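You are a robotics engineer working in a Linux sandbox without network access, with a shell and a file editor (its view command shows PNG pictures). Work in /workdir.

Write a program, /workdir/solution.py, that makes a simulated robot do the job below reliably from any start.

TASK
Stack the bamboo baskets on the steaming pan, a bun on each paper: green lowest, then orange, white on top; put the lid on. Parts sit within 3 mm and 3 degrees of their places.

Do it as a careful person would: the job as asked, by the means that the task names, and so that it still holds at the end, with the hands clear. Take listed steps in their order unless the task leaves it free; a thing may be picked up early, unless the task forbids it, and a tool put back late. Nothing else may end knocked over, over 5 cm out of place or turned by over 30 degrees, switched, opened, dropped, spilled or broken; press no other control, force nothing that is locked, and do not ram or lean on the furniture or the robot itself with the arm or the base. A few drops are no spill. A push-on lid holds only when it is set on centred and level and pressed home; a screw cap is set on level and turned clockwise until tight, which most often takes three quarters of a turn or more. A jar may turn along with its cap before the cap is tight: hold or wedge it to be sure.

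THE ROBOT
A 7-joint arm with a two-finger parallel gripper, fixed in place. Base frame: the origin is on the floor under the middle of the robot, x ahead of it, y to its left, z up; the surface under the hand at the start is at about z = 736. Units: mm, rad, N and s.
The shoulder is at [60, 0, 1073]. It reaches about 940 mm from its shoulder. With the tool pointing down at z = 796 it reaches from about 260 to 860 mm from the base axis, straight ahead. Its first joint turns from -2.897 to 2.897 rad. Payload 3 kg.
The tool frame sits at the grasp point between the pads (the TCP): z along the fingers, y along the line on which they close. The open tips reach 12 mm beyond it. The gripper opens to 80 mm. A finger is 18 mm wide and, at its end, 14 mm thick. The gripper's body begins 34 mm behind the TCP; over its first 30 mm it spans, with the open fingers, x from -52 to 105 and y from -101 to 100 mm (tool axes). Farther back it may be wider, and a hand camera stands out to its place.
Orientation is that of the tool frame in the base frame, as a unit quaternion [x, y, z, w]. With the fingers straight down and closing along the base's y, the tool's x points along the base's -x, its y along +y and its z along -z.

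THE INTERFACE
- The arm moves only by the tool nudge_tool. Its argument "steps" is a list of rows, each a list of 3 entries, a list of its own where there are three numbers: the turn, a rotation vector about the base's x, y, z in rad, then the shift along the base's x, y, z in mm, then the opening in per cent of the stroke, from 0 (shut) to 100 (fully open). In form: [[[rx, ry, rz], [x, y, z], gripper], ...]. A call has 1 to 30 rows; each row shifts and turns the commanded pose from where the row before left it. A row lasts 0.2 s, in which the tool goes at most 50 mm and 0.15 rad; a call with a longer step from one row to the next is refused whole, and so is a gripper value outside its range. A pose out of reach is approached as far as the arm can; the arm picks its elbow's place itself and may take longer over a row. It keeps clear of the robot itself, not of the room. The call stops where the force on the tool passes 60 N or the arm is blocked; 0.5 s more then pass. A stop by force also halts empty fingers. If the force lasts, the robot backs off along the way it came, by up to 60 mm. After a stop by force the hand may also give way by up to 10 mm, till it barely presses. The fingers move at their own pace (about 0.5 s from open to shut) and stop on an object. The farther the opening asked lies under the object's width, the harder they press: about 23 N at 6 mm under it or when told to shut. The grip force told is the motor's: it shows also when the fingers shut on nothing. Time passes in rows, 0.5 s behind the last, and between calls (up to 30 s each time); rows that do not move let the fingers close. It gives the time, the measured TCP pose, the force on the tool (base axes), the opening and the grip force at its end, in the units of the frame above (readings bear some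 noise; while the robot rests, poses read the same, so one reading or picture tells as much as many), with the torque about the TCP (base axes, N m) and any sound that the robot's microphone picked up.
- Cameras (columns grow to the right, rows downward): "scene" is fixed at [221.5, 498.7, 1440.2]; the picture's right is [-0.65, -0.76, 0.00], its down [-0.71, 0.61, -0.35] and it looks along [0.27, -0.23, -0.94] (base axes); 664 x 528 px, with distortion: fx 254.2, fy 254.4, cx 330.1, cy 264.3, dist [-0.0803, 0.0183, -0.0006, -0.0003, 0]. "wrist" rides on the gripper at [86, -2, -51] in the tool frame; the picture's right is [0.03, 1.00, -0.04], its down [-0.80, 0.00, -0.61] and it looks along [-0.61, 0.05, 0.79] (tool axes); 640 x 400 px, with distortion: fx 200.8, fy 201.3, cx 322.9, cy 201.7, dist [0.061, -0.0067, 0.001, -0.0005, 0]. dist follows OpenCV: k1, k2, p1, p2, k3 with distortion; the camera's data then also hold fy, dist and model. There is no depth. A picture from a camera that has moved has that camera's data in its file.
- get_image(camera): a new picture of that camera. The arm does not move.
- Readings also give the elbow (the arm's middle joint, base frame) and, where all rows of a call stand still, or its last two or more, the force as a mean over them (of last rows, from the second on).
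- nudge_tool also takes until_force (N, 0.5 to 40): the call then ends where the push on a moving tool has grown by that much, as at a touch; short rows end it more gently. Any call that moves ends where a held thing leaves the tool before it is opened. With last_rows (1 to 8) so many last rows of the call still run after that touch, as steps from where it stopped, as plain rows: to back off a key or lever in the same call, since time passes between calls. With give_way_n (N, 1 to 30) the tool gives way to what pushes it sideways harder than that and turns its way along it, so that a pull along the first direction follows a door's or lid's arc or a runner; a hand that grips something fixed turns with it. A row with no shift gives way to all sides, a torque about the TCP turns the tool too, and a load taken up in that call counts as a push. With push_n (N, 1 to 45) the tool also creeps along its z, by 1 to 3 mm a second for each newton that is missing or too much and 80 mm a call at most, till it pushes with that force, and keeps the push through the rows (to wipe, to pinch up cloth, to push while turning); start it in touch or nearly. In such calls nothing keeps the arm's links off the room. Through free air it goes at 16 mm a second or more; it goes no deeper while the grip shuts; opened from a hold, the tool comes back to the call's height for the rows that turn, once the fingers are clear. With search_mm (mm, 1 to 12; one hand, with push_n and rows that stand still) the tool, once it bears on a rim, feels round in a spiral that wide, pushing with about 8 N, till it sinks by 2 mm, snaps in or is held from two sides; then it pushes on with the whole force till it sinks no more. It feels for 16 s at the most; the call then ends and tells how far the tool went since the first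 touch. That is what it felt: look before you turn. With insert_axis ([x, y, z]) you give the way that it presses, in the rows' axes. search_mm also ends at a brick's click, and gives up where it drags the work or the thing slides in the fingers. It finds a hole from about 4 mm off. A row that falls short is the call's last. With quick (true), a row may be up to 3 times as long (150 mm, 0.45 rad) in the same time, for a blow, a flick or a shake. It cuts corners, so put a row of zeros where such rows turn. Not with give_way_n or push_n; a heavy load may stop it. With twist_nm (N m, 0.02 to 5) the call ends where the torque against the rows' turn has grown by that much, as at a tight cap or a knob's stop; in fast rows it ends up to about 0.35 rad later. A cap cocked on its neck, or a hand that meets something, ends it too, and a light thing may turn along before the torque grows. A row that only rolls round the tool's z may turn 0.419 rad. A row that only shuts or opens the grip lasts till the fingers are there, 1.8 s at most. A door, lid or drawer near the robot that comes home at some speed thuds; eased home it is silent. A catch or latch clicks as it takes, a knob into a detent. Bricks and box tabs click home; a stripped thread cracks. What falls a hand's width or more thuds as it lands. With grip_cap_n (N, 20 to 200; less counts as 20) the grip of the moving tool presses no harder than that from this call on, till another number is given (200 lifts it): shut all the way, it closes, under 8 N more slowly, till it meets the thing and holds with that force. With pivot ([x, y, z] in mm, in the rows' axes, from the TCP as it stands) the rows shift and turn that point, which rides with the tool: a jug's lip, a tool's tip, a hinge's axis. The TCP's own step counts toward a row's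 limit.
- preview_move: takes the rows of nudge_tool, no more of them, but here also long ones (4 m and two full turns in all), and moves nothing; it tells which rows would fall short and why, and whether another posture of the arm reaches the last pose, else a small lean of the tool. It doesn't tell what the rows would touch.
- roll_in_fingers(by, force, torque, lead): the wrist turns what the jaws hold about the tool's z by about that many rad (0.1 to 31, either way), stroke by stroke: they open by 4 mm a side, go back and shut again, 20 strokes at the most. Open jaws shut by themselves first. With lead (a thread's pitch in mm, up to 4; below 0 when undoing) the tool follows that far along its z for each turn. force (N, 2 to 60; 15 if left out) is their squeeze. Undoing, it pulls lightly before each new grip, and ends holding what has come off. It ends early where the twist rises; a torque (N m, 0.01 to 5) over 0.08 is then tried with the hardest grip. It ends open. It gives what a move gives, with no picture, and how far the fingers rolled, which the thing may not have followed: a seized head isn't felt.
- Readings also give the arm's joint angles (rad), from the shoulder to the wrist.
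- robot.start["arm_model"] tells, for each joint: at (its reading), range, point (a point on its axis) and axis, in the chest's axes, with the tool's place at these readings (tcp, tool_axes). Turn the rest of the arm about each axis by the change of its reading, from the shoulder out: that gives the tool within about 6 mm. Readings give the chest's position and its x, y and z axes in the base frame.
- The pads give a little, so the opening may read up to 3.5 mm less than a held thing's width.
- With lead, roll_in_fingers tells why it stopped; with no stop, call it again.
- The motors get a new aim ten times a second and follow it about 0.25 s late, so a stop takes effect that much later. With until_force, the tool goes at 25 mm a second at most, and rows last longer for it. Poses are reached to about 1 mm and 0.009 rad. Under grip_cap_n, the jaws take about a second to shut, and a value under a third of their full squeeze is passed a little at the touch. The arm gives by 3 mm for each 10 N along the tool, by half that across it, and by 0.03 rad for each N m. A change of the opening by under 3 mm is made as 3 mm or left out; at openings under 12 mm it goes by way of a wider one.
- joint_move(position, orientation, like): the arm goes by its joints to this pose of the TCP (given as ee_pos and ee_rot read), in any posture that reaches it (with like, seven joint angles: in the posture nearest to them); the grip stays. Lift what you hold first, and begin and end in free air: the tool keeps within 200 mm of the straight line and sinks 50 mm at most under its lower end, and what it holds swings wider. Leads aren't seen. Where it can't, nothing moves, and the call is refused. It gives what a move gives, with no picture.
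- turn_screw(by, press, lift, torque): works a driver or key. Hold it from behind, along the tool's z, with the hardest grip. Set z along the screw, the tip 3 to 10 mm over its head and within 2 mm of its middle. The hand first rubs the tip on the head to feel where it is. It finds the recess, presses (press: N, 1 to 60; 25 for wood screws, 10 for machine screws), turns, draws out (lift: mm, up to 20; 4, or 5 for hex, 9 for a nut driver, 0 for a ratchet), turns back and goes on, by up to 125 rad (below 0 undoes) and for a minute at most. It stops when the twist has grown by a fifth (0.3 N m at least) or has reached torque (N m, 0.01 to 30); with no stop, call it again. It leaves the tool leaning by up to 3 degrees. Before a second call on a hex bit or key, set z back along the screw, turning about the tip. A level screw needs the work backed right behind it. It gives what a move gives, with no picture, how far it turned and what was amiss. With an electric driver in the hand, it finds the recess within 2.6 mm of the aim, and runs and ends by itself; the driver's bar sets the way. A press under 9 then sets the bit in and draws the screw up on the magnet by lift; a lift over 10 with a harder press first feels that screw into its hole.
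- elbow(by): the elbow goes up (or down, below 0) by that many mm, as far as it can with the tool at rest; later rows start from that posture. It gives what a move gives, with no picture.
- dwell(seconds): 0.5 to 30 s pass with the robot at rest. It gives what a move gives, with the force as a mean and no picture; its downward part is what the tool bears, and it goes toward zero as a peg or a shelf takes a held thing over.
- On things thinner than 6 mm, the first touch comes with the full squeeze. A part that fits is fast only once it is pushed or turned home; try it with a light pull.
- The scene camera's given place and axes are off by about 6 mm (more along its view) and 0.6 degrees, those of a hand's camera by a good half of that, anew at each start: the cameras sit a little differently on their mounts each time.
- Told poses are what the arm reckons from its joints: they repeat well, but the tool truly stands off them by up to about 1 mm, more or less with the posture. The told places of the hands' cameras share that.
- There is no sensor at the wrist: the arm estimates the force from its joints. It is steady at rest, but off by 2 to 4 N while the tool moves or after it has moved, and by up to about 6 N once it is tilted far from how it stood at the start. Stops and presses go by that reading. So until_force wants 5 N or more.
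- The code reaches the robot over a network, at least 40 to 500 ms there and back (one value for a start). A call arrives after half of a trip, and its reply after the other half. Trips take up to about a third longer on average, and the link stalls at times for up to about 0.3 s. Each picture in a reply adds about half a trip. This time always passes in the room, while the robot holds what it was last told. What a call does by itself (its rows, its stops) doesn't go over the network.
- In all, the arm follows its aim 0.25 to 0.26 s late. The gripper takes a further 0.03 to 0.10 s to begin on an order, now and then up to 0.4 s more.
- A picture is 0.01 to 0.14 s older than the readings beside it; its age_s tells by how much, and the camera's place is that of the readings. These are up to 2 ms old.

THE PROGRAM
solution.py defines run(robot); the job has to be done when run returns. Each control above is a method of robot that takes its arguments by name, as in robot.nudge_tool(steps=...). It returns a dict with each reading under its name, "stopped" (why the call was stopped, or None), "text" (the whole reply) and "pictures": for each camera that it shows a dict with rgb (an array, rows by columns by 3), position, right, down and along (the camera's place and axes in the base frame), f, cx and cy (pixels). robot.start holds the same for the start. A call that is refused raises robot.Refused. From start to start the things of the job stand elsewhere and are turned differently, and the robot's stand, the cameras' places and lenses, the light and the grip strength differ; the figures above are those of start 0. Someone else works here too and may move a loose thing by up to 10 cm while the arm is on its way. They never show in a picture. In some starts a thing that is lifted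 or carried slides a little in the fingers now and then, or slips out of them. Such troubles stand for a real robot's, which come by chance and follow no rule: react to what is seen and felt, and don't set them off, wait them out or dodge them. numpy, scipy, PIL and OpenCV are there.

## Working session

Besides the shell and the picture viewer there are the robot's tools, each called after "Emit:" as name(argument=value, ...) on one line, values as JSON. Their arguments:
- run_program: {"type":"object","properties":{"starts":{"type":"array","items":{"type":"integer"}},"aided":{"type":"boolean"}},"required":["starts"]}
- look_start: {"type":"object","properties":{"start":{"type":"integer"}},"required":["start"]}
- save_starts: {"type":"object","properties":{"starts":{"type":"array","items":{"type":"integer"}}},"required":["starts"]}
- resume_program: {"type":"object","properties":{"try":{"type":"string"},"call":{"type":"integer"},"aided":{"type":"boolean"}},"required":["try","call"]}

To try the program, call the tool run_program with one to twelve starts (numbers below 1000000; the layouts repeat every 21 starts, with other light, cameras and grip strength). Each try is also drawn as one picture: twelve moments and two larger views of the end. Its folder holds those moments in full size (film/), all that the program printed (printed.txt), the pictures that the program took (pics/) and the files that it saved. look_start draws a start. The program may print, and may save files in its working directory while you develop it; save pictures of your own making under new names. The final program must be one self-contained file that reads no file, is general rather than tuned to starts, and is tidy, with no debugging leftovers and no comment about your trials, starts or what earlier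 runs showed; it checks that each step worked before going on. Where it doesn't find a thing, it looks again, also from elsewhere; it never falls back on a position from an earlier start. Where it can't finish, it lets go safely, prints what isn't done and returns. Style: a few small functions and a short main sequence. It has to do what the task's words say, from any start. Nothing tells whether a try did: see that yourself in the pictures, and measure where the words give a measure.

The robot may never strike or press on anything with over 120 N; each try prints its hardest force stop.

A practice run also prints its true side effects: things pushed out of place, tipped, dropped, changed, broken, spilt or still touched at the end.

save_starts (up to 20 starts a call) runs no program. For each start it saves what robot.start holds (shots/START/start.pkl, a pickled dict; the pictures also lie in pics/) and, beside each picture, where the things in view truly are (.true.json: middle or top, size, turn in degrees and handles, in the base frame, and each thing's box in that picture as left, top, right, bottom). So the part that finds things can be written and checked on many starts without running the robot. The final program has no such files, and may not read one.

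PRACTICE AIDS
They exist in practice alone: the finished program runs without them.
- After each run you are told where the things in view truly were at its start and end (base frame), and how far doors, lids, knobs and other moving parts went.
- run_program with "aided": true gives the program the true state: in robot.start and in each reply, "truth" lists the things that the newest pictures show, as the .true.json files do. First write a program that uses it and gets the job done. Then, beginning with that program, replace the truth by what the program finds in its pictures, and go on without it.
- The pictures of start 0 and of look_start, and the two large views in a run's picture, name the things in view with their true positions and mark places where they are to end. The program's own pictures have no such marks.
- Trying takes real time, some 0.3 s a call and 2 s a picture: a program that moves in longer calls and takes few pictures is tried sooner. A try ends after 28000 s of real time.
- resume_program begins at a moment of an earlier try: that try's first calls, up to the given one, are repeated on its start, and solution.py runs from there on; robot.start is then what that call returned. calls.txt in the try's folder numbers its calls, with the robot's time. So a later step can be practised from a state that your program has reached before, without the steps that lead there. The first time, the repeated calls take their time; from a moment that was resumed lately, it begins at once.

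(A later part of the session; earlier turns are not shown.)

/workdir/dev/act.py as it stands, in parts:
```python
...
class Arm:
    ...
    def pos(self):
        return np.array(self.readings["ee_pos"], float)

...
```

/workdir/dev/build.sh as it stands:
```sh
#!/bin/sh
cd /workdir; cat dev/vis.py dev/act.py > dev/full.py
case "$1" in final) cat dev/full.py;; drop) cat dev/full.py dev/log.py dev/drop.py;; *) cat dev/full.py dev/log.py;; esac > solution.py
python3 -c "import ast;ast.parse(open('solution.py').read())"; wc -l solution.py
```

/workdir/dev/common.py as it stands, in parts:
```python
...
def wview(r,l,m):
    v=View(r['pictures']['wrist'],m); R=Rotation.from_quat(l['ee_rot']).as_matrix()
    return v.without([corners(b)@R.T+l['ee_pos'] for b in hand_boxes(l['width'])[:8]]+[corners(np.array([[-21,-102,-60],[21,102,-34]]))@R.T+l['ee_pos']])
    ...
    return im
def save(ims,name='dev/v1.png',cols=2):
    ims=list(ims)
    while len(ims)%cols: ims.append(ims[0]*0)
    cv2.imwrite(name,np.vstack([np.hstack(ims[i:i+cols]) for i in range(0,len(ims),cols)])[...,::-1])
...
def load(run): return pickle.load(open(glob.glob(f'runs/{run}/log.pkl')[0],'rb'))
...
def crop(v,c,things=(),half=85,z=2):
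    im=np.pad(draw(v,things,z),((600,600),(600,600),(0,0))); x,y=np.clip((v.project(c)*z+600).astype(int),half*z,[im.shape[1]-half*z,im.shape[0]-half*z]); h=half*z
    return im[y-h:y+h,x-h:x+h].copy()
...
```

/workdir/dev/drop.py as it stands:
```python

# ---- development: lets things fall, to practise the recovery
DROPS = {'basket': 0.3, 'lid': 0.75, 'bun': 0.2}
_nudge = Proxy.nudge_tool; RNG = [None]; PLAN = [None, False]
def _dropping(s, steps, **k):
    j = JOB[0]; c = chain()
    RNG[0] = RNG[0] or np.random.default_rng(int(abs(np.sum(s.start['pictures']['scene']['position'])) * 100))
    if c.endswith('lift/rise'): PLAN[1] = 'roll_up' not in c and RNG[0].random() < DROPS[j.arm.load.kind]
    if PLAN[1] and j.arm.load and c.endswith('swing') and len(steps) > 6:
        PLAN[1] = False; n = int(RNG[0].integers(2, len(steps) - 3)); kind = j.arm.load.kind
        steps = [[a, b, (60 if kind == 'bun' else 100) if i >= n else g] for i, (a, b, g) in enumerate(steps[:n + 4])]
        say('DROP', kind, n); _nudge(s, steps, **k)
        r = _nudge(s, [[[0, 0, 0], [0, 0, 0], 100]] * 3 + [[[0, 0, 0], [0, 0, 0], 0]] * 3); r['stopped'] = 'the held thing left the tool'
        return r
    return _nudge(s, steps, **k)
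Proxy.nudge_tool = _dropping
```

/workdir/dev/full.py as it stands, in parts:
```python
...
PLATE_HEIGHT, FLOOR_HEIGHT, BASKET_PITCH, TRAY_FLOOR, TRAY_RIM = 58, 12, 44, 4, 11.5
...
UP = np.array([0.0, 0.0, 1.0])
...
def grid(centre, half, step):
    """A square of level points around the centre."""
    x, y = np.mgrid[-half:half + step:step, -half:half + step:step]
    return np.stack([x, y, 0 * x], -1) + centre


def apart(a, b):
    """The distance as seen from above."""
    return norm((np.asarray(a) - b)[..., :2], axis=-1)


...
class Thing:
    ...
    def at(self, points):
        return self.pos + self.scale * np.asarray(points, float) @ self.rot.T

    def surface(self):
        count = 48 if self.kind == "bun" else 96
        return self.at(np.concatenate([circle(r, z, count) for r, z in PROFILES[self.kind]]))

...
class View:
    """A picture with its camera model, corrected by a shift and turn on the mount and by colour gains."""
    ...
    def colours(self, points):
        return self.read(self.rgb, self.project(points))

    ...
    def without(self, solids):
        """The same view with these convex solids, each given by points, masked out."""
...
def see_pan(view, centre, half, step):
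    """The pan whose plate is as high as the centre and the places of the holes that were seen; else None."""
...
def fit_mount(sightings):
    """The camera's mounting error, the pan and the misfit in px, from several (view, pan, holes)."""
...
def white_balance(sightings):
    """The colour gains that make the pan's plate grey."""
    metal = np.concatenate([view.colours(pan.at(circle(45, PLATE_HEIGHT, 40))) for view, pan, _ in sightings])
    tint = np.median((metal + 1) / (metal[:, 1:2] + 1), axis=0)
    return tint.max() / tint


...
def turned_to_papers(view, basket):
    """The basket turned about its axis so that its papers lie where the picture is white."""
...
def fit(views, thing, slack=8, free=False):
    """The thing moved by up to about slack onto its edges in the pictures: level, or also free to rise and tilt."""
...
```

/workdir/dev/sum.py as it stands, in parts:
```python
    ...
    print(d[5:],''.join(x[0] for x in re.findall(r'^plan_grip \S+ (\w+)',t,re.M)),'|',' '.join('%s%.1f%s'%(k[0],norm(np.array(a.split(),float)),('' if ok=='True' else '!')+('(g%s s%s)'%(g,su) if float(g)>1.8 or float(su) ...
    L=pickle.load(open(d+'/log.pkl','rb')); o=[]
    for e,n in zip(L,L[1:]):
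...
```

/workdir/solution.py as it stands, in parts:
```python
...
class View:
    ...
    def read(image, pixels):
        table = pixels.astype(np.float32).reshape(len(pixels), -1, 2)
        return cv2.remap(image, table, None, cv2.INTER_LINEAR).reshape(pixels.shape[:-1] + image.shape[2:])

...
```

```bash
cd /workdir && python3 dev/sum.py 026 | cut -c1-150; ls runs/026_start100 runs/026_start100/pics | head -20; head -5 runs/026_start100/calls.txt; cat > dev/layers.py <<'E'
from common import *
rows=[]
for d in sorted(glob.glob(f'runs/{sys.argv[1]}*')):
    L=pickle.load(open(d+'/log.pkl','rb')); row=[]
    for e,n in zip(L,L[1:]):
        if 'inspect' in e[0] and 'on_top' in n[0]:
            v=View(e[1]['pictures']['wrist'],e[3]['mount'],1.0); b=Thing(**n[3]['stack'][-1])
            im=v.colours(grid(b.at(20*UP),95,1.0)).astype(np.uint8)[:190,:190].copy()
            row.append(im)
    row=np.hstack((row+[np.zeros((190,190,3),np.uint8)]*3)[:3]); cv2.putText(row,d.split('start')[1],(2,14),0,.5,(255,0,0),2); rows.append(row)
if len(rows)%2: rows.append(rows[0]*0)
cv2.imwrite('dev/v1.png',np.vstack([np.hstack(rows[i:i+2]) for i in range(0,len(rows),2)])[...,::-1])
E
python3 dev/layers.py 026
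```

```text
026_start100 bgggbooobwwwl | b0.8 b0.1 b0.5 l0.6
026_start101 bgggbooobwwwwl | b0.9 b1.7 b1.3 l0.9
026_start102 bgggbooobwwwl | b0.8 b0.9 b1.6 l0.7
026_start103 bggggbooobwwwl | b0.8 b1.1 b0.9 l0.9
026_start104 bgggbbbooobwwwl | b1.2 b2.1! b0.7 b0.6 l1.3
026_start105 bgggbooobwwwl | b0.2 b0.2 b0.9 l0.4
026_start106 bgggbooobwwwl | b0.2 b1.0 b1.3 l0.9
026_start107 bgggbooobbwwwwwl | b0.2 b0.9 b2.1! b0.7 l1.2
026_start108 bgggboooobwwwl | b0.7 b1.0 b0.9 l0.7
026_start109 bgggbooobwwwl | b1.7 b0.1 b0.6 l0.2
026_start110 bgggbooobwwwl | b0.7 b1.1 b0.6 l0.2
runs/026_start100:
calls.txt
film
film.png
log.pkl
pics
printed.txt
solution.py
trace.txt

runs/026_start100/pics:
000_scene.json
000_scene.png
000_wrist.json
000_wrist.png
003_wrist.json
003_wrist.png
005_wrist.json
005_wrist.png
008_wrist.json
1 6.9 s nudge_tool
2 7.2 s get_image
3 10.1 s nudge_tool
4 10.3 s get_image
5 14.4 s nudge_tool
```

View /workdir/dev/v1.png

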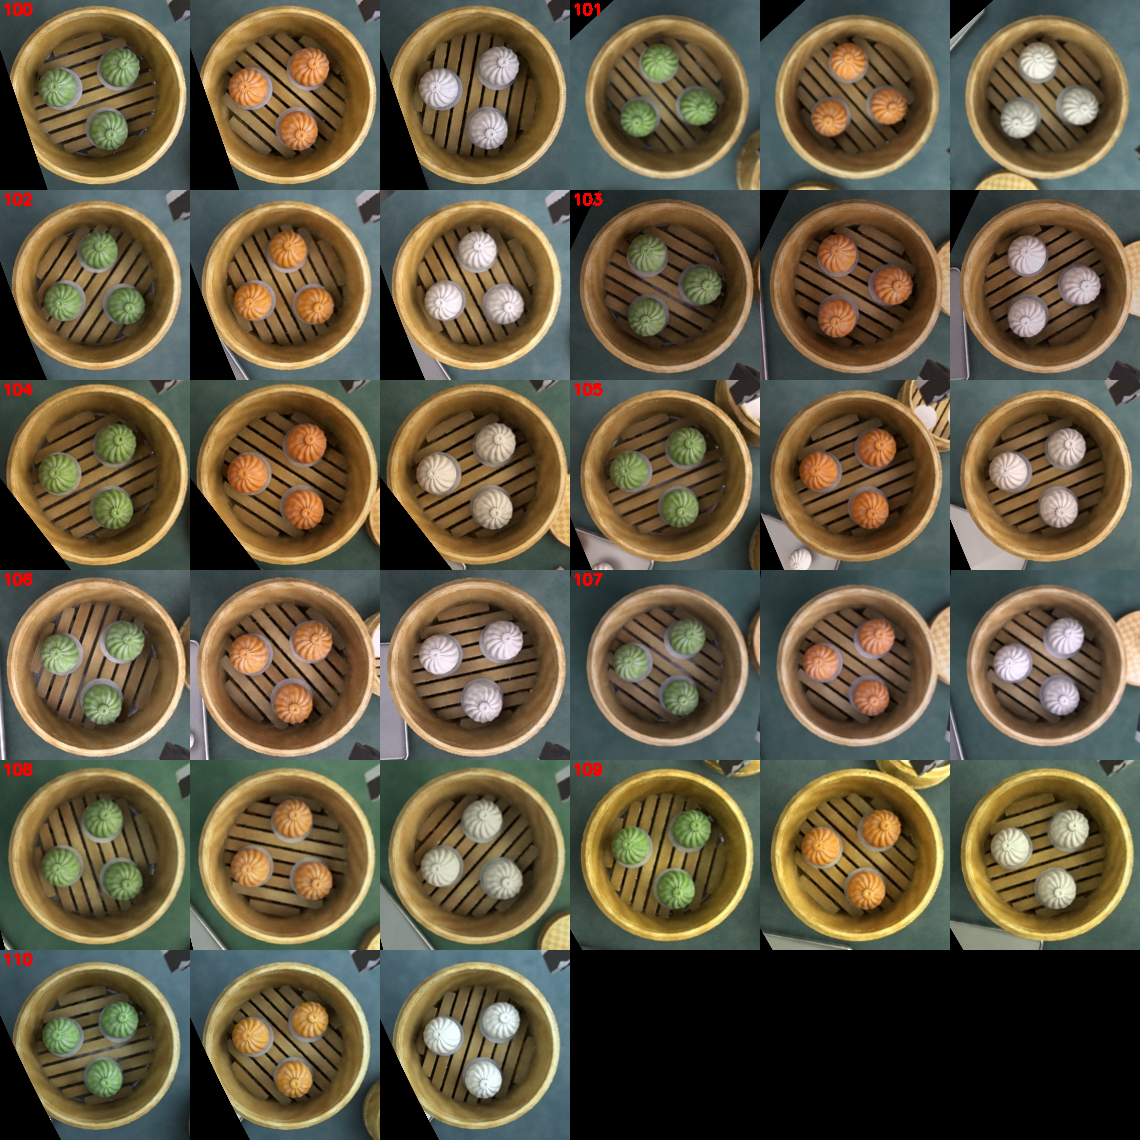

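View /workdir/runs/026_start107/film.png

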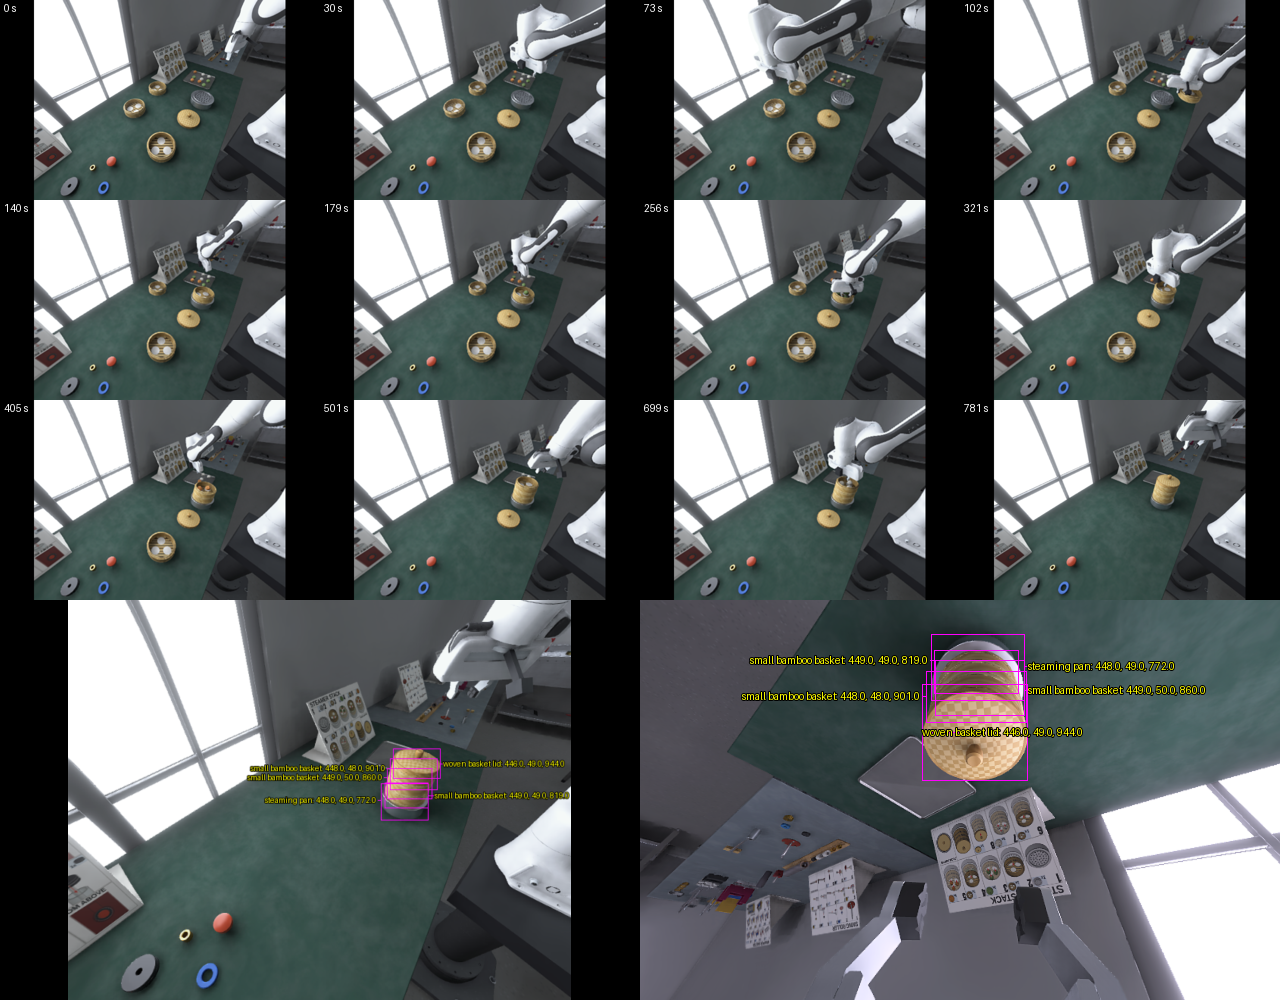

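```bash
cd /workdir && dev/build.sh final && python3 - <<'E'
import ast,re
s=open('solution.py').read(); t=ast.parse(s)
names=set()
for n in ast.walk(t):
    if isinstance(n,(ast.FunctionDef,ast.ClassDef)): names.add(n.name)
    if isinstance(n,ast.Name) and isinstance(n.ctx,ast.Store): names.add(n.id)
    if isinstance(n,ast.Attribute) and isinstance(n.ctx,ast.Store): names.add(n.attr)
    if isinstance(n,ast.alias): names.add(n.asname or n.name)
    if isinstance(n,ast.arg): names.add(n.arg)
print('used once:',[n for n in names if len(re.findall(r'\b'+re.escape(n)+r'\b',s))<2])
print('longest line',max(map(len,s.splitlines())))
print([l for l in s.splitlines() if re.search(r'truth|open\(|pickle|print\(|trial|start \d',l)])
E
python3 -m pyflakes solution.py 2>&1 | head; tail -22 solution.py
```

```text
1147 solution.py
used once: ['run']
longest line 120
['def in_open(view, basket, points):', '        return ((np.clip((0.12 - warmth(rgb)) * 12, -1, 1) - (rgb[:, 0] < 60)) * in_open(view, guess, points)).sum()', '            edges.append(np.c_[rim, -normals(rim)][in_open(view, thing, rim)])', '                print(f"Trying again: {setback}.")', '        print("The steamer is stacked, filled and covered.")', '        print(f"Stopped, as {trouble}. Not done: {\', \'.join(step[0] for step in to_do)}.")']
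python3.13: No module named pyflakes
            with suppress(Setback):
                if self.arm.load:
                    self.put_aside(self.taken[-1])
                return self.arm.rise(80)


def run(robot):
    job = Job(robot)
    to_do = []
    for colour in LAYERS:
        to_do.append((f"the basket for the {colour} buns", job.try_stacking, "basket", 8))
        to_do.append((f"the {colour} buns", job.try_filling, colour, 16))
    to_do.append(("the lid", job.try_stacking, "lid", 8))
    try:
        job.survey()
        while to_do:
            job.repeat(*to_do[0][1:])
            to_do.pop(0)
        print("The steamer is stacked, filled and covered.")
    except (Stuck, Setback, robot.Refused) as trouble:
        print(f"Stopped, as {trouble}. Not done: {', '.join(step[0] for step in to_do)}.")
    job.withdraw()
```

Emit:
run_program(starts=[111,112,113,114,115,116,117,118,119,120], aided=false)

```text
start 111: the program ran to its end; ended at 677 s after 323 calls; force stops 0; side effects: none; picture: runs/027_start111/film.png
truly, at the start (base frame, mm): steaming pan middle [376.0, 548.0, 768.0], turned -37.0 degrees; small bamboo basket middle [224.0, 663.0, 760.0], turned -21.0 degrees; frozen green bun middle [527.0, 495.0, 754.0], turned 12.0 degrees; frozen green bun middle [510.0, 365.0, 754.0], turned -25.0 degrees; frozen green bun middle [638.0, 323.0, 754.0], turned -1.0 degrees; small bamboo basket middle [257.0, 844.0, 760.0], turned -126.0 degrees; frozen orange bun middle [674.0, 458.0, 754.0], turned -31.0 degrees; frozen orange bun middle [520.0, 424.0, 754.0], turned -36.0 degrees; frozen orange bun middle [622.0, 472.0, 754.0], turned 88.0 degrees; small bamboo basket middle [420.0, 785.0, 760.0], turned 121.0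 degrees; frozen white bun middle [574.0, 372.0, 754.0], turned 22.0 degrees; frozen white bun middle [588.0, 423.0, 754.0], turned -99.0 degrees; frozen white bun middle [642.0, 395.0, 754.0], turned -120.0 degrees; woven basket lid middle [26.0, 725.0, 763.0], turned -47.0 degrees; soup bun tray middle [598.0, 424.0, 740.0], turned -15.0 degrees
truly, at the end (base frame, mm): steaming pan middle [376.0, 548.0, 768.0], turned -37.0 degrees; small bamboo basket middle [376.0, 549.0, 821.0], turned -37.0 degrees; small bamboo basket middle [377.0, 548.0, 867.0], turned -158.0 degrees; small bamboo basket middle [376.0, 549.0, 913.0], turned 82.0 degrees; woven basket lid middle [376.0, 548.0, 962.0], turned -85.0 degrees
Trying again: the basket slipped out of the fingers.
The steamer is stacked, filled and covered.

start 112: the program ran to its end; ended at 717 s after 281 calls; force stops 0; side effects: none; picture: runs/027_start112/film.png
truly, at the start (base frame, mm): steaming pan middle [570.0, -125.0, 776.0], turned -96.0 degrees; small bamboo basket middle [580.0, 95.0, 769.0], turned -71.0 degrees; frozen green bun middle [540.0, -373.0, 762.0], turned 81.0 degrees; frozen green bun middle [629.0, -466.0, 762.0], turned 72.0 degrees; frozen green bun middle [685.0, -459.0, 762.0], turned 11.0 degrees; small bamboo basket middle [812.0, 257.0, 769.0], turned -5.0 degrees; frozen orange bun middle [696.0, -304.0, 762.0], turned -145.0 degrees; frozen orange bun middle [604.0, -336.0, 762.0], turned 150.0 degrees; frozen orange bun middle [545.0, -318.0, 762.0], turned 173.0 degrees; small bamboo basket middle [833.0, -38.0, 769.0], turned 7.0 degrees; frozen white bun middle [630.0, -391.0, 762.0], turned 138.0 degrees; frozen white bun middle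 [544.0, -478.0, 762.0], turned 101.0 degrees; frozen white bun middle [691.0, -359.0, 762.0], turned -166.0 degrees; woven basket lid middle [466.0, 347.0, 772.0], turned -109.0 degrees; soup bun tray middle [620.0, -390.0, 748.0], turned -84.0 degrees
truly, at the end (base frame, mm): steaming pan middle [570.0, -125.0, 776.0], turned -96.0 degrees; small bamboo basket middle [569.0, -128.0, 926.0], turned -94.0 degrees; small bamboo basket middle [569.0, -126.0, 831.0], turned -95.0 degrees; small bamboo basket middle [569.0, -127.0, 879.0], turned 26.0 degrees; woven basket lid middle [570.0, -127.0, 976.0], turned -145.0 degrees
The steamer is stacked, filled and covered.

start 113: the program ran to its end; ended at 695 s after 320 calls; force stops 0; side effects: none; picture: runs/027_start113/film.png
truly, at the start (base frame, mm): steaming pan middle [506.0, -122.0, 765.0], turned -91.0 degrees; small bamboo basket middle [674.0, -121.0, 758.0], turned 150.0 degrees; frozen green bun middle [444.0, -466.0, 753.0], turned -26.0 degrees; frozen green bun middle [494.0, -427.0, 753.0], turned 127.0 degrees; frozen green bun middle [461.0, -368.0, 753.0], turned -86.0 degrees; small bamboo basket middle [486.0, 114.0, 758.0], turned -13.0 degrees; frozen orange bun middle [396.0, -422.0, 753.0], turned -42.0 degrees; frozen orange bun middle [544.0, -342.0, 753.0], turned 23.0 degrees; frozen orange bun middle [520.0, -491.0, 753.0], turned 72.0 degrees; small bamboo basket middle [651.0, 348.0, 758.0], turned -179.0 degrees; frozen white bun middle [578.0, -383.0, 753.0], turned 75.0 degrees; frozen white bun middle [451.0, -322.0, 753.0], turned -137.0 degrees; frozen white bun middle [548.0, -431.0, 753.0], turned -170.0 degrees; woven basket lid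 middle [854.0, 113.0, 761.0], turned -95.0 degrees
truly, at the end (base frame, mm): steaming pan middle [507.0, -122.0, 765.0], turned -91.0 degrees; small bamboo basket middle [507.0, -121.0, 895.0], turned -91.0 degrees; small bamboo basket middle [507.0, -122.0, 854.0], turned -91.0 degrees; small bamboo basket middle [507.0, -121.0, 812.0], turned 149.0 degrees; woven basket lid middle [506.0, -122.0, 938.0], turned -111.0 degrees
Trying again: the lid slipped out of the fingers.
The steamer is stacked, filled and covered.

start 114: the program ran to its end; ended at 589 s after 284 calls; force stops 0; side effects: none; picture: runs/027_start114/film.png
truly, at the start (base frame, mm): steaming pan middle [646.0, -64.0, 774.0], turned -171.0 degrees; small bamboo basket middle [569.0, 127.0, 767.0], turned -76.0 degrees; frozen green bun middle [654.0, -360.0, 761.0], turned 2.0 degrees; frozen green bun middle [612.0, -256.0, 761.0], turned 114.0 degrees; frozen green bun middle [734.0, -239.0, 761.0], turned -97.0 degrees; small bamboo basket middle [846.0, 246.0, 767.0], turned 13.0 degrees; frozen orange bun middle [591.0, -301.0, 761.0], turned -98.0 degrees; frozen orange bun middle [718.0, -359.0, 761.0], turned 94.0 degrees; frozen orange bun middle [583.0, -378.0, 761.0], turned 148.0 degrees; small bamboo basket middle [618.0, 388.0, 767.0], turned -31.0 degrees; frozen white bun middle [660.0, -295.0, 761.0], turned -63.0 degrees; frozen white bun middle [729.0, -296.0, 761.0], turned 2.0 degrees; frozen white bun middle [670.0, -240.0, 761.0], turned -32.0 degrees; woven basket lid middle [905.0, -32.0, 770.0], turned -89.0 degrees
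truly, at the end (base frame, mm): steaming pan middle [646.0, -64.0, 774.0], turned -171.0 degrees; small bamboo basket middle [646.0, -65.0, 914.0], turned -110.0 degrees; small bamboo basket middle [646.0, -64.0, 826.0], turned 9.0 degrees; small bamboo basket middle [646.0, -65.0, 870.0], turned -111.0 degrees; woven basket lid middle [646.0, -65.0, 961.0], turned -159.0 degrees
The steamer is stacked, filled and covered.

start 115: the program ran to its end; ended at 600 s after 280 calls; force stops 0; side effects: none; picture: runs/027_start115/film.png
truly, at the start (base frame, mm): steaming pan middle [468.0, 326.0, 776.0], turned -56.0 degrees; small bamboo basket middle [328.0, 507.0, 769.0], turned -34.0 degrees; frozen green bun middle [825.0, 93.0, 763.0], turned -176.0 degrees; frozen green bun middle [713.0, 277.0, 763.0], turned -110.0 degrees; frozen green bun middle [863.0, 215.0, 763.0], turned -23.0 degrees; small bamboo basket middle [643.0, 553.0, 769.0], turned 109.0 degrees; frozen orange bun middle [768.0, 176.0, 763.0], turned -96.0 degrees; frozen orange bun middle [819.0, 168.0, 763.0], turned -99.0 degrees; frozen orange bun middle [672.0, 135.0, 763.0], turned -128.0 degrees; small bamboo basket middle [310.0, 704.0, 769.0], turned 49.0 degrees; frozen white bun middle [729.0, 132.0, 763.0], turned -56.0 degrees; frozen white bun middle [789.0, 273.0, 763.0], turned 82.0 degrees; frozen white bun middle [695.0, 228.0, 763.0], turned 171.0 degrees; woven basket lid middle [517.0, 756.0, 772.0], turned -74.0 degrees
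truly, at the end (base frame, mm): steaming pan middle [468.0, 326.0, 776.0], turned -56.0 degrees; small bamboo basket middle [469.0, 326.0, 871.0], turned -56.0 degrees; small bamboo basket middle [469.0, 327.0, 827.0], turned 64.0 degrees; small bamboo basket middle [469.0, 325.0, 915.0], turned 65.0 degrees; woven basket lid middle [469.0, 325.0, 961.0], turned 150.0 degrees
The steamer is stacked, filled and covered.

start 116: the program ran to its end; ended at 663 s after 292 calls; force stops 0; side effects: none; picture: runs/027_start116/film.png
truly, at the start (base frame, mm): steaming pan middle [488.0, 411.0, 764.0], turned -37.0 degrees; small bamboo basket middle [395.0, 725.0, 757.0], turned -43.0 degrees; frozen green bun middle [671.0, 287.0, 752.0], turned 52.0 degrees; frozen green bun middle [706.0, 159.0, 752.0], turned -131.0 degrees; frozen green bun middle [759.0, 191.0, 752.0], turned -2.0 degrees; small bamboo basket middle [604.0, 593.0, 757.0], turned -44.0 degrees; frozen orange bun middle [642.0, 97.0, 752.0], turned 64.0 degrees; frozen orange bun middle [767.0, 137.0, 752.0], turned -57.0 degrees; frozen orange bun middle [734.0, 257.0, 752.0], turned -32.0 degrees; small bamboo basket middle [206.0, 636.0, 757.0], turned 27.0 degrees; frozen white bun middle [637.0, 185.0, 752.0], turned 12.0 degrees; frozen white bun middle [624.0, 236.0, 752.0], turned -164.0 degrees; frozen white bun middle [703.0, 210.0, 752.0], turned 112.0 degrees; woven basket lid middle [301.0, 492.0, 759.0], turned -75.0 degrees
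truly, at the end (base frame, mm): steaming pan middle [488.0, 411.0, 764.0], turned -37.0 degrees; small bamboo basket middle [490.0, 411.0, 852.0], turned -157.0 degrees; small bamboo basket middle [489.0, 411.0, 811.0], turned -37.0 degrees; small bamboo basket middle [489.0, 411.0, 893.0], turned -37.0 degrees; woven basket lid middle [489.0, 411.0, 936.0], turned -92.0 degrees
The steamer is stacked, filled and covered.

start 117: the program ran to its end; ended at 678 s after 288 calls; force stops 0; side effects: none; picture: runs/027_start117/film.png
truly, at the start (base frame, mm): steaming pan middle [443.0, 459.0, 771.0], turned -106.0 degrees; small bamboo basket middle [241.0, 561.0, 764.0], turned -48.0 degrees; frozen green bun middle [635.0, 366.0, 758.0], turned 153.0 degrees; frozen green bun middle [680.0, 285.0, 758.0], turned -103.0 degrees; frozen green bun middle [702.0, 352.0, 758.0], turned 113.0 degrees; small bamboo basket middle [369.0, 752.0, 764.0], turned -18.0 degrees; frozen orange bun middle [742.0, 265.0, 758.0], turned -77.0 degrees; frozen orange bun middle [754.0, 340.0, 758.0], turned -60.0 degrees; frozen orange bun middle [792.0, 372.0, 758.0], turned -47.0 degrees; small bamboo basket middle [595.0, 694.0, 764.0], turned -42.0 degrees; frozen white bun middle [613.0, 321.0, 758.0], turned -47.0 degrees; frozen white bun middle [703.0, 426.0, 758.0], turned 168.0 degrees; frozen white bun middle [634.0, 423.0, 758.0], turned -131.0 degrees; woven basket lid middle [86.0, 647.0, 766.0], turned -41.0 degrees
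truly, at the end (base frame, mm): steaming pan middle [443.0, 459.0, 771.0], turned -106.0 degrees; small bamboo basket middle [443.0, 460.0, 911.0], turned -45.0 degrees; small bamboo basket middle [443.0, 460.0, 867.0], turned -45.0 degrees; small bamboo basket middle [444.0, 460.0, 822.0], turned -165.0 degrees; woven basket lid middle [443.0, 458.0, 958.0], turned -77.0 degrees
The steamer is stacked, filled and covered.

start 118: the program ran to its end; ended at 683 s after 284 calls; force stops 0; side effects: none; picture: runs/027_start118/film.png
truly, at the start (base frame, mm): steaming pan middle [573.0, 264.0, 767.0], turned -41.0 degrees; small bamboo basket middle [445.0, 413.0, 760.0], turned 140.0 degrees; frozen green bun middle [816.0, 119.0, 753.0], turned 82.0 degrees; frozen green bun middle [777.0, 177.0, 753.0], turned 165.0 degrees; frozen green bun middle [799.0, 31.0, 753.0], turned 94.0 degrees; small bamboo basket middle [740.0, 482.0, 760.0], turned -56.0 degrees; frozen orange bun middle [690.0, 36.0, 753.0], turned -154.0 degrees; frozen orange bun middle [760.0, 95.0, 753.0], turned 36.0 degrees; frozen orange bun middle [753.0, -30.0, 753.0], turned 78.0 degrees; small bamboo basket middle [263.0, 522.0, 760.0], turned 49.0 degrees; frozen white bun middle [857.0, 75.0, 753.0], turned 135.0 degrees; frozen white bun middle [708.0, 102.0, 753.0], turned 120.0 degrees; frozen white bun middle [641.0, 64.0, 753.0], turned -20.0 degrees; woven basket lid middle [574.0, 642.0, 762.0], turned -37.0 degrees
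truly, at the end (base frame, mm): steaming pan middle [573.0, 264.0, 767.0], turned -41.0 degrees; small bamboo basket middle [574.0, 265.0, 914.0], turned 79.0 degrees; small bamboo basket middle [573.0, 265.0, 821.0], turned -41.0 degrees; small bamboo basket middle [574.0, 265.0, 867.0], turned -41.0 degrees; woven basket lid middle [573.0, 264.0, 963.0], turned -37.0 degrees
The steamer is stacked, filled and covered.

start 119: the program ran to its end; ended at 585 s after 279 calls; force stops 0; side effects: none; picture: runs/027_start119/film.png
truly, at the start (base frame, mm): steaming pan middle [492.0, 454.0, 768.0], turned -49.0 degrees; small bamboo basket middle [145.0, 752.0, 761.0], turned -20.0 degrees; frozen green bun middle [727.0, 213.0, 756.0], turned -49.0 degrees; frozen green bun middle [715.0, 308.0, 756.0], turned -142.0 degrees; frozen green bun middle [588.0, 309.0, 756.0], turned 85.0 degrees; small bamboo basket middle [385.0, 826.0, 761.0], turned -128.0 degrees; frozen orange bun middle [678.0, 180.0, 756.0], turned -11.0 degrees; frozen orange bun middle [741.0, 266.0, 756.0], turned 128.0 degrees; frozen orange bun middle [627.0, 356.0, 756.0], turned 72.0 degrees; small bamboo basket middle [568.0, 639.0, 761.0], turned -179.0 degrees; frozen white bun middle [626.0, 207.0, 756.0], turned -126.0 degrees; frozen white bun middle [667.0, 239.0, 756.0], turned 41.0 degrees; frozen white bun middle [544.0, 252.0, 756.0], turned -169.0 degrees; woven basket lid middle [221.0, 489.0, 764.0], turned -40.0 degrees
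truly, at the end (base frame, mm): steaming pan middle [492.0, 454.0, 768.0], turned -49.0 degrees; small bamboo basket middle [491.0, 454.0, 859.0], turned -49.0 degrees; small bamboo basket middle [492.0, 455.0, 817.0], turned 71.0 degrees; small bamboo basket middle [492.0, 455.0, 901.0], turned 71.0 degrees; woven basket lid middle [492.0, 455.0, 945.0], turned -68.0 degrees
The steamer is stacked, filled and covered.

start 120: the program ran to its end; ended at 755 s after 305 calls; force stops 0; side effects: none; picture: runs/027_start120/film.png
truly, at the start (base frame, mm): steaming pan middle [517.0, 381.0, 774.0], turned -28.0 degrees; small bamboo basket middle [356.0, 546.0, 768.0], turned -37.0 degrees; frozen green bun middle [730.0, 205.0, 762.0], turned -112.0 degrees; frozen green bun middle [772.0, 276.0, 762.0], turned 109.0 degrees; frozen green bun middle [691.0, 165.0, 762.0], turned 139.0 degrees; small bamboo basket middle [458.0, 754.0, 768.0], turned -92.0 degrees; frozen orange bun middle [713.0, 277.0, 762.0], turned 146.0 degrees; frozen orange bun middle [639.0, 223.0, 762.0], turned 96.0 degrees; frozen orange bun middle [830.0, 199.0, 762.0], turned -37.0 degrees; small bamboo basket middle [113.0, 570.0, 768.0], turned -46.0 degrees; frozen white bun middle [787.0, 148.0, 762.0], turned 85.0 degrees; frozen white bun middle [745.0, 93.0, 762.0], turned 13.0 degrees; frozen white bun middle [818.0, 250.0, 762.0], turned 82.0 degrees; woven basket lid middle [658.0, 564.0, 770.0], turned -27.0 degrees; soup bun tray middle [757.0, 202.0, 749.0], turned -53.0 degrees
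truly, at the end (base frame, mm): steaming pan middle [517.0, 381.0, 774.0], turned -28.0 degrees; small bamboo basket middle [517.0, 381.0, 908.0], turned -25.0 degrees; small bamboo basket middle [517.0, 382.0, 865.0], turned -146.0 degrees; small bamboo basket middle [517.0, 382.0, 823.0], turned -149.0 degrees; woven basket lid middle [517.0, 381.0, 952.0], turned -92.0 degrees
The steamer is stacked, filled and covered.
```

```bash
cd /workdir && cp solution.py dev/final_027.py && dev/build.sh && cat dev/common.py | head -40
```

```text
1213 solution.py
import pickle,glob,time,sys,itertools
from full import *
np.set_printoptions(precision=2,suppress=True,linewidth=200)
cal=pickle.load(open('dev/cal.pkl','rb'))
def corners(box): return np.array(list(itertools.product(*box.T)))
def wview(r,l,m):
    v=View(r['pictures']['wrist'],m); R=Rotation.from_quat(l['ee_rot']).as_matrix()
    return v.without([corners(b)@R.T+l['ee_pos'] for b in hand_boxes(l['width'])[:8]]+[corners(np.array([[-21,-102,-60],[21,102,-34]]))@R.T+l['ee_pos']])
def kind(t):
    n=t['name']; return 'bun' if 'frozen' in n else 'basket' if 'bamboo' in n else 'lid' if 'lid' in n else 'pan' if 'pan' in n else 'other'
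def draw(v,things,z=1):
    im=cv2.resize((v.rgb*(.5+.5*v.clear[...,None])).astype(np.uint8),None,fx=z,fy=z,interpolation=cv2.INTER_CUBIC)
    for t in things:
        p,n=model_edges(v,t)
        for q in (v.project(p)+.5)*z-.5: cv2.circle(im,tuple(np.round(q).astype(int)),0 if z==1 else 1,{'basket':(255,0,0),'lid':(0,0,255),'bun':(255,0,255),'pan':(0,255,0)}[t.kind],-1)
    return im
def save(ims,name='dev/v1.png',cols=2):
    ims=list(ims)
    while len(ims)%cols: ims.append(ims[0]*0)
    cv2.imwrite(name,np.vstack([np.hstack(ims[i:i+cols]) for i in range(0,len(ims),cols)])[...,::-1])
class Fake:
    Refused=KeyError
    def __init__(s,e): s.start=e[2]; s.e=e
    def get_image(s,camera): return s.e[1]
def load(run): return pickle.load(open(glob.glob(f'runs/{run}/log.pkl')[0],'rb'))
def job_at(e):
    j=Job(Fake(e)); d=e[3]; j.arm.mount=d['mount']; j.table=d['table']; j.arm.gains=d.get('gains',1.); j.tray_rim=d.get('tray_rim',j.tray_rim); j.scale=d['scale']; j.leaflet=d['leaflet']; j.arm.opening=d['opening']; j.arm.load=d['load'] and Thing(**d['load'])
    for k in ('stack','buns','loose'): setattr(j,k,[Thing(**t) for t in d[k]])
    return j
def crop(v,c,things=(),half=85,z=2):
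    im=np.pad(draw(v,things,z),((600,600),(600,600),(0,0))); x,y=np.clip((v.project(c)*z+600).astype(int),half*z,[im.shape[1]-half*z,im.shape[0]-half*z]); h=half*z
    return im[y-h:y+h,x-h:x+h].copy()
Thing.tilt = property(lambda s: np.arccos(min(s.rot[2, 2], 1.0)))
```

Emit:
run_program(starts=[112,116], aided=true)

```text
start 112: the program ran to its end; ended at 750 s after 293 calls; force stops 0; side effects: none; picture: runs/028_start112/film.png
truly, at the start (base frame, mm): steaming pan middle [570.0, -125.0, 776.0], turned -96.0 degrees; small bamboo basket middle [580.0, 95.0, 769.0], turned -71.0 degrees; frozen green bun middle [540.0, -373.0, 762.0], turned 81.0 degrees; frozen green bun middle [629.0, -466.0, 762.0], turned 72.0 degrees; frozen green bun middle [685.0, -459.0, 762.0], turned 11.0 degrees; small bamboo basket middle [812.0, 257.0, 769.0], turned -5.0 degrees; frozen orange bun middle [696.0, -304.0, 762.0], turned -145.0 degrees; frozen orange bun middle [604.0, -336.0, 762.0], turned 150.0 degrees; frozen orange bun middle [545.0, -318.0, 762.0], turned 173.0 degrees; small bamboo basket middle [833.0, -38.0, 769.0], turned 7.0 degrees; frozen white bun middle [630.0, -391.0, 762.0], turned 138.0 degrees; frozen white bun middle [544.0, -478.0, 762.0], turned 101.0 degrees; frozen white bun middle [691.0, -359.0, 762.0], turned -166.0 degrees; woven basket lid middle [466.0, 347.0, 772.0], turned -109.0 degrees; soup bun tray middle [620.0, -390.0, 748.0], turned -84.0 degrees
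truly, at the end (base frame, mm): steaming pan middle [570.0, -125.0, 776.0], turned -96.0 degrees; small bamboo basket middle [570.0, -125.0, 926.0], turned -95.0 degrees; small bamboo basket middle [571.0, -125.0, 831.0], turned -95.0 degrees; small bamboo basket middle [570.0, -125.0, 879.0], turned 25.0 degrees; woven basket lid middle [569.0, -125.0, 976.0], turned -155.0 degrees
The steamer is stacked, filled and covered.

start 116: the program ran to its end; ended at 721 s after 308 calls; force stops 0; side effects: none; picture: runs/028_start116/film.png
truly, at the start (base frame, mm): steaming pan middle [488.0, 411.0, 764.0], turned -37.0 degrees; small bamboo basket middle [395.0, 725.0, 757.0], turned -43.0 degrees; frozen green bun middle [671.0, 287.0, 752.0], turned 52.0 degrees; frozen green bun middle [706.0, 159.0, 752.0], turned -131.0 degrees; frozen green bun middle [759.0, 191.0, 752.0], turned -2.0 degrees; small bamboo basket middle [604.0, 593.0, 757.0], turned -44.0 degrees; frozen orange bun middle [642.0, 97.0, 752.0], turned 64.0 degrees; frozen orange bun middle [767.0, 137.0, 752.0], turned -57.0 degrees; frozen orange bun middle [734.0, 257.0, 752.0], turned -32.0 degrees; small bamboo basket middle [206.0, 636.0, 757.0], turned 27.0 degrees; frozen white bun middle [637.0, 185.0, 752.0], turned 12.0 degrees; frozen white bun middle [624.0, 236.0, 752.0], turned -164.0 degrees; frozen white bun middle [703.0, 210.0, 752.0], turned 112.0 degrees; woven basket lid middle [301.0, 492.0, 759.0], turned -75.0 degrees
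truly, at the end (base frame, mm): steaming pan middle [488.0, 411.0, 764.0], turned -37.0 degrees; small bamboo basket middle [488.0, 410.0, 852.0], turned -157.0 degrees; small bamboo basket middle [489.0, 411.0, 811.0], turned -37.0 degrees; small bamboo basket middle [489.0, 412.0, 893.0], turned -37.0 degrees; woven basket lid middle [488.0, 411.0, 936.0], turned -102.0 degrees
Trying again: the bun is not where it was.
The steamer is stacked, filled and covered.
```

```bash
cd /workdir && grep -E "^on_top.*(lid|basket)|^calibrate" runs/028_start112/trace.txt | cut -c1-260; cat runs/027_start112/pics/003_wrist.json; cat > dev/replay.py <<'E'
from common import *
import json
def pics(d):
    out=[]
    for f in sorted(glob.glob(d+'/pics/*_wrist.json'))[1:]:
        p=json.load(open(f)); p['rgb']=cv2.imread(f[:-4]+'png')[...,::-1]; p['n']=int(f.split('/')[-1].split('_')[0]); out.append(p)
    return sorted(out,key=lambda p:p['n'])
if __name__=='__main__':
    for p in pics('runs/'+sys.argv[1]): print(p['n'],np.round(p['position']).astype(int),np.round(p['along'],2),end=' | ')
E
cd /workdir && python3 dev/replay.py 027_start112
```

```text
calibrate (2.2s) scale 1.077 table 742.4 [-0.9 -3.   0.4] pan [ 569.9 -125.   742.4] sup 0.00 tilt 0.0 err [-0.1  0.   0.9] ttilt 0
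on_top (0.2s) basket [ 570.4 -124.5  804.8] sup 0.97 tilt 0.3 err [0.4 0.4 0.7] ttilt 0 off [ 0.7 -0.1 -0. ] axis [ 0.7 -0.1] True proud 0.4 PAN pan [ 569.6 -124.4  742.4] sup 0.86 tilt 0.0 err [-0.4  0.6  0.9] ttilt 0
on_top (0.4s) basket [ 570.4 -124.4  852.1] sup 0.94 tilt 0.6 err [0.4 0.3 0. ] ttilt 0 off [ 0.3  0.1 -0.1] axis [ 0.7 -0.1] True proud 0.6 PAN pan [ 569.7 -124.4  742.4] sup 0.80 tilt 0.0 err [-0.3  0.6  0.9] ttilt 0
on_top (0.2s) basket [ 570.3 -123.8  899.6] sup 0.94 tilt 0.7 err [0.3 0.9 0.5] ttilt 0 off [ 0.3  0.6 -0. ] axis [0.6 0.7] True proud 0.8 PAN pan [ 569.7 -124.5  742.4] sup 0.98 tilt 0.0 err [-0.3  0.5  0.9] ttilt 0
on_top (0.2s) lid [ 569.3 -124.4  946. ] sup 0.96 tilt 0.6 err [ 0.5  0.3 -0.3] ttilt 0 off [-0.6 -0.1 -1. ] axis [-0.2  0.1] True proud -0.2 PAN pan [ 569.5 -124.5  742.4] sup 1.00 tilt 0.0 err [-0.5  0.5  0.9] ttilt 0
{"position": [562.8, -10.3, 1103.3], "right": [0.9863, 0.135, -0.0951], "down": [0.165, -0.7822, 0.6008], "along": [0.0067, -0.6083, -0.7937], "f": 190.8, "cx": 320.1, "cy": 191.7, "fy": 191.1, "dist": [0.0436, 0.0097, -0.0015, -0.0006, 0], "model": "radial", "age_s": 0.049}3 [ 563  -10 1103] [ 0.01 -0.61 -0.79] | 5 [ 567 -110  998] [-0.02 -0.34 -0.94] | 8 [422 -89 947] [ 0.83 -0.27 -0.5 ] | 10 [ 552 -120 1117] [ 0.32 -0.14 -0.94] | 13 [ 538 -118  967] [ 0.41 -0.16 -0.9 ] | 15 [ 505 -244  960] [ 0.46  0.68 -0.58] | 18 [ 633 -163  975] [-0.44  0.42 -0.79] | 21 [ 558 -132 1099] [ 0.2   0.23 -0.95] | 23 [ 566 -131  969] [ 0.2   0.23 -0.95] | 26 [ 497   18 1081] [ 0.85 -0.27 -0.45] | 28 [ 477  -59 1083] [ 0.85 -0.27 -0.45] | 31 [ 458 -138 1082] [ 0.85 -0.27 -0.45] | 33 [ 439 -214 1082] [ 0.85 -0.27 -0.45] | 36 [ 520 -506 1079] [ 0.4   0.19 -0.9 ] | 39 [ 706 -224 1080] [ 0.27  0.35 -0.9 ] | 42 [ 734  114 1080] [ 0.07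  0.43 -0.9 ] | 45 [ 564 -133 1039] [ 0.2   0.24 -0.95] | 47 [773 231 998] [ 0.04  0.29 -0.95] | 50 [720 181 897] [ 0.17  0.59 -0.79] | 58 [ 467 -196  928] [ 0.59 -0.17 -0.79] | 67 [494 -29 892] [ 0.58 -0.2  -0.79] | 71 [ 564 -133 1040] [ 0.2   0.23 -0.95] | 73 [ 634 -288  990] [-0.25  0.78 -0.58] | 76 [454   6 989] [ 0.5  -0.65 -0.58] | 78 [ 564 -131  992] [ 0.2   0.22 -0.95] | 81 [ 620 -469  960] [ 0.28  0.12 -0.95] | 83 [ 595 -522  923] [ 0.22  0.27 -0.94] | 90 [520 -31 980] [ 0.12 -0.32 -0.94] | 98 [ 564 -132  992] [ 0.2   0.23 -0.95] | 100 [ 661 -452  961] [ 0.27  0.14 -0.95] | 103 [ 711 -530  914] [-0.09  0.44 -0.9 ] | 109 [ 509 -222  972] [ 0.27  0.35 -0.9 ] | 117 [ 564 -132  990] [ 0.2   0.23 -0.95] | 119 [ 532 -378  961] [ 0.27  0.14 -0.95] | 122 [ 482 -419  914] [ 0.38  0.23 -0.9 ] | 128 [ 683 -130  973] [-0.43  0.06 -0.9 ] | 135 [ 565 -132  990] [ 0.2   0.24 -0.95] | 137 [ 564 -132 1088] [ 0.2   0.23 -0.95] | 139 [810 -47 997] [ 0.15  0.27 -0.95] | 141 [717 -17 897] [ 0.55  0.25 -0.8 ] | 147 [ 574 -250  977] [ 0.45  0.41 -0.79] | 153 [ 453 -143  941] [ 0.45  0.42 -0.78] | 156 [ 563 -133 1088] [ 0.2   0.23 -0.95] | 159 [ 635 -287 1037] [-0.25  0.78 -0.58] | 161 [ 454    6 1036] [ 0.5  -0.64 -0.58] | 163 [ 564 -130 1039] [ 0.2   0.22 -0.95] | 166 [ 537 -323 1015] [ 0.26  0.15 -0.95] | 168 [ 499 -258  920] [ 0.23 -0.37 -0.9 ] | 174 [ 529  -18 1019] [ 0.09 -0.43 -0.9 ] | 183 [ 565 -130 1039] [ 0.2   0.23 -0.95] | 185 [ 596 -340  988] [ 0.26  0.16 -0.95] | 188 [ 539 -295  915] [ 0.34 -0.26 -0.9 ] | 193 [ 498 -214 1015] [ 0.33  0.29 -0.9 ] | 202 [ 566 -131 1039] [ 0.2   0.23 -0.95] | 204 [ 688 -309  982] [ 0.25  0.18 -0.95] | 207 [ 732 -388  903] [-0.15  0.62 -0.77] | 212 [ 517 -118 1002] [ 0.61 -0.17 -0.77] | 220 [ 564 -132 1039] [ 0.2   0.23 -0.95] | 222 [ 564 -131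 1134] [ 0.2   0.23 -0.95] | 224 [577  84 998] [ 0.09  0.29 -0.95] | 226 [468  56 897] [ 0.35  0.49 -0.79] | 232 [ 548 -249 1024] [ 0.53  0.3  -0.79] | 237 [ 453 -116  989] [ 0.52  0.31 -0.8 ] | 244 [ 563 -132 1135] [ 0.2   0.23 -0.95] | 246 [ 636 -286 1085] [-0.25  0.77 -0.58] | 248 [ 454    6 1084] [ 0.5  -0.64 -0.58] | 250 [ 565 -130 1085] [ 0.2   0.23 -0.95] | 252 [ 536 -480  962] [ 0.28  0.09 -0.95] | 255 [ 453 -466  903] [ 0.61 -0.18 -0.77] | 260 [ 534   -2 1051] [ 0.04 -0.63 -0.78] | 268 [ 564 -131 1086] [ 0.2   0.23 -0.95] | 270 [ 684 -364  961] [ 0.25  0.17 -0.95] | 272 [ 735 -308  923] [-0.26 -0.23 -0.94] | 279 [ 504 -206 1074] [ 0.27  0.22 -0.94] | 285 [ 566 -131 1086] [ 0.19  0.23 -0.95] | 287 [ 622 -395  961] [ 0.27  0.14 -0.95] | 289 [ 632 -314  914] [-0.06 -0.43 -0.9 ] | 296 [ 683 -142 1068] [-0.42  0.14 -0.9 ] | 303 [ 564 -130 1086] [ 0.2   0.23 -0.95] | 305 [ 564 -132 1183] [ 0.2   0.23 -0.95] | 307 [469 336 998] [-0.07  0.29 -0.95] | 309 [466 257 896] [ 0.06  0.6  -0.79] | 314 [ 388  -70 1087] [ 0.48  0.39 -0.79] | 321 [ 504 -188 1049] [ 0.48  0.39 -0.78] | 324 [ 563 -132 1182] [ 0.21  0.23 -0.95] | 326 [ 635 -289 1132] [-0.25  0.77 -0.58] | 328 [ 454    5 1131] [ 0.5  -0.64 -0.58] | 
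```

```bash
cd /workdir && cat > dev/replay.py <<'E'
from common import *
import json
def pics(d):
    out=[]
    for f in sorted(glob.glob(d+'/pics/*_wrist.json'))[1:]:
        p=json.load(open(f)); p['rgb']=cv2.imread(f[:-4]+'png')[...,::-1]; p['n']=int(f.split('/')[-1].split('_')[0]); out.append(p)
    return sorted(out,key=lambda p:p['n'])
def calib(P):
    p=P[8]; c=np.r_[p['position'][:2],p['position'][2]-170]; S=[]
    for p in P[:9]:
        v=View(p); f=see_pan(v,c,190,.5)
        if f: S.append((v,*f)); c=f[0].at(PLATE_HEIGHT*UP)
    m,pan,mis=fit_mount(S); return m,pan,mis,white_balance(S)
def triples(P):
    return [P[i-1:i+2] for i in range(14,len(P)-1) if all(abs(p['along'][2]+.58)<.04 for p in P[i:i+2]) and P[i-1]['along'][2]<-.92 and abs(P[i]['position'][2]-P[i+1]['position'][2])<5 and apart(P[i]['position'],np.array(P[i+1]['position']))>300]
if __name__=='__main__':
    P=pics('runs/'+sys.argv[1]); m,pan,mis,g=calib(P); print(m[:3],m[3:]*57.3,pan.pos,pan.scale,mis); ims=[]
    stack=[]
    for k,T in enumerate(triples(P)):
        V=[View(p,m,g) for p in T]; kd='lid' if k==3 else 'basket'
        t=Thing(kd,pan.at((58+44*k)*UP),pan.scale)
        if kd=='basket': t=turned_to_papers(V[0],t)
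        t=fit(V[:1],t,10,free=True); stack.append(t)
        B=np.concatenate([b.surface() for b in stack]); W=[v.without([B]) for v in V[1:]]
        p2=fit(W,pan,5); t3=fit(V,t,5,free=True)
        print([p['n'] for p in T],'top',t.pos,'all',t3.pos,'%.2f'%t3.support,'pan',p2.pos,'%.2f'%p2.support,'single',[fit([w],pan,5).pos[:2] for w in W])
        ims+=[crop(v,t.pos,[t3,p2],95,2) for v in V]
    save(ims,cols=3)
E
python3 dev/replay.py 027_start112;python3 dev/replay.py 028_start112; python3 dev/replay.py 027_start112 >/dev/null
```

```text
[-1.04 -3.03  0.49] [-0.39  0.61 -0.23] [ 569.9  -124.94  742.23] 1.0774784418530208 0.2410027935512048
[71, 73, 76] top [ 570.06 -125.12  804.94] all [ 569.89 -125.03  804.73] 0.97 pan [ 569.51 -124.11  742.23] 0.75 single [array([ 569.89, -125.81]), array([ 569.44, -124.02])]
[156, 159, 161] top [ 570.17 -124.72  852.32] all [ 570.16 -124.66  852.17] 0.94 pan [ 569.73 -124.51  742.23] 0.83 single [array([ 569.94, -125.78]), array([ 569.67, -124.33])]
[244, 246, 248] top [ 570.41 -124.37  899.42] all [ 570.35 -124.24  899.44] 0.96 pan [ 569.69 -124.7   742.23] 0.99 single [array([ 569.92, -125.36]), array([ 569.5 , -124.17])]
[324, 326, 328] top [ 569.76 -126.    945.96] all [ 569.78 -126.18  946.12] 0.96 pan [ 569.66 -124.9   742.23] 1.00 single [array([ 569.82, -125.5 ]), array([ 569.6 , -124.16])]
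[-0.92 -3.01  0.47] [-0.39  0.55 -0.16] [ 569.9  -124.96  742.41] 1.0768550597931839 0.2480477276299297
[68, 71, 74] top [ 570.35 -124.48  804.75] all [ 570.37 -124.47  804.83] 0.96 pan [ 569.64 -124.41  742.41] 0.86 single [array([ 570.11, -125.54]), array([ 569.41, -124.21])]
[155, 158, 160] top [ 570.47 -124.55  852.29] all [ 570.41 -124.43  852.11] 0.94 pan [ 569.73 -124.48  742.41] 0.82 single [array([ 570.26, -125.67]), array([ 569.44, -124.07])]
[243, 246, 248] top [ 570.35 -123.91  899.55] all [ 570.26 -123.8   899.6 ] 0.94 pan [ 569.68 -124.5   742.41] 0.99 single [array([ 569.92, -125.29]), array([ 569.49, -124.09])]
[336, 338, 340] top [ 569.36 -124.32  945.92] all [ 569.34 -124.41  946.06] 0.95 pan [ 569.48 -124.55  742.41] 1.00 single [array([ 569.83, -125.23]), array([ 569.3 , -124.05])]
```

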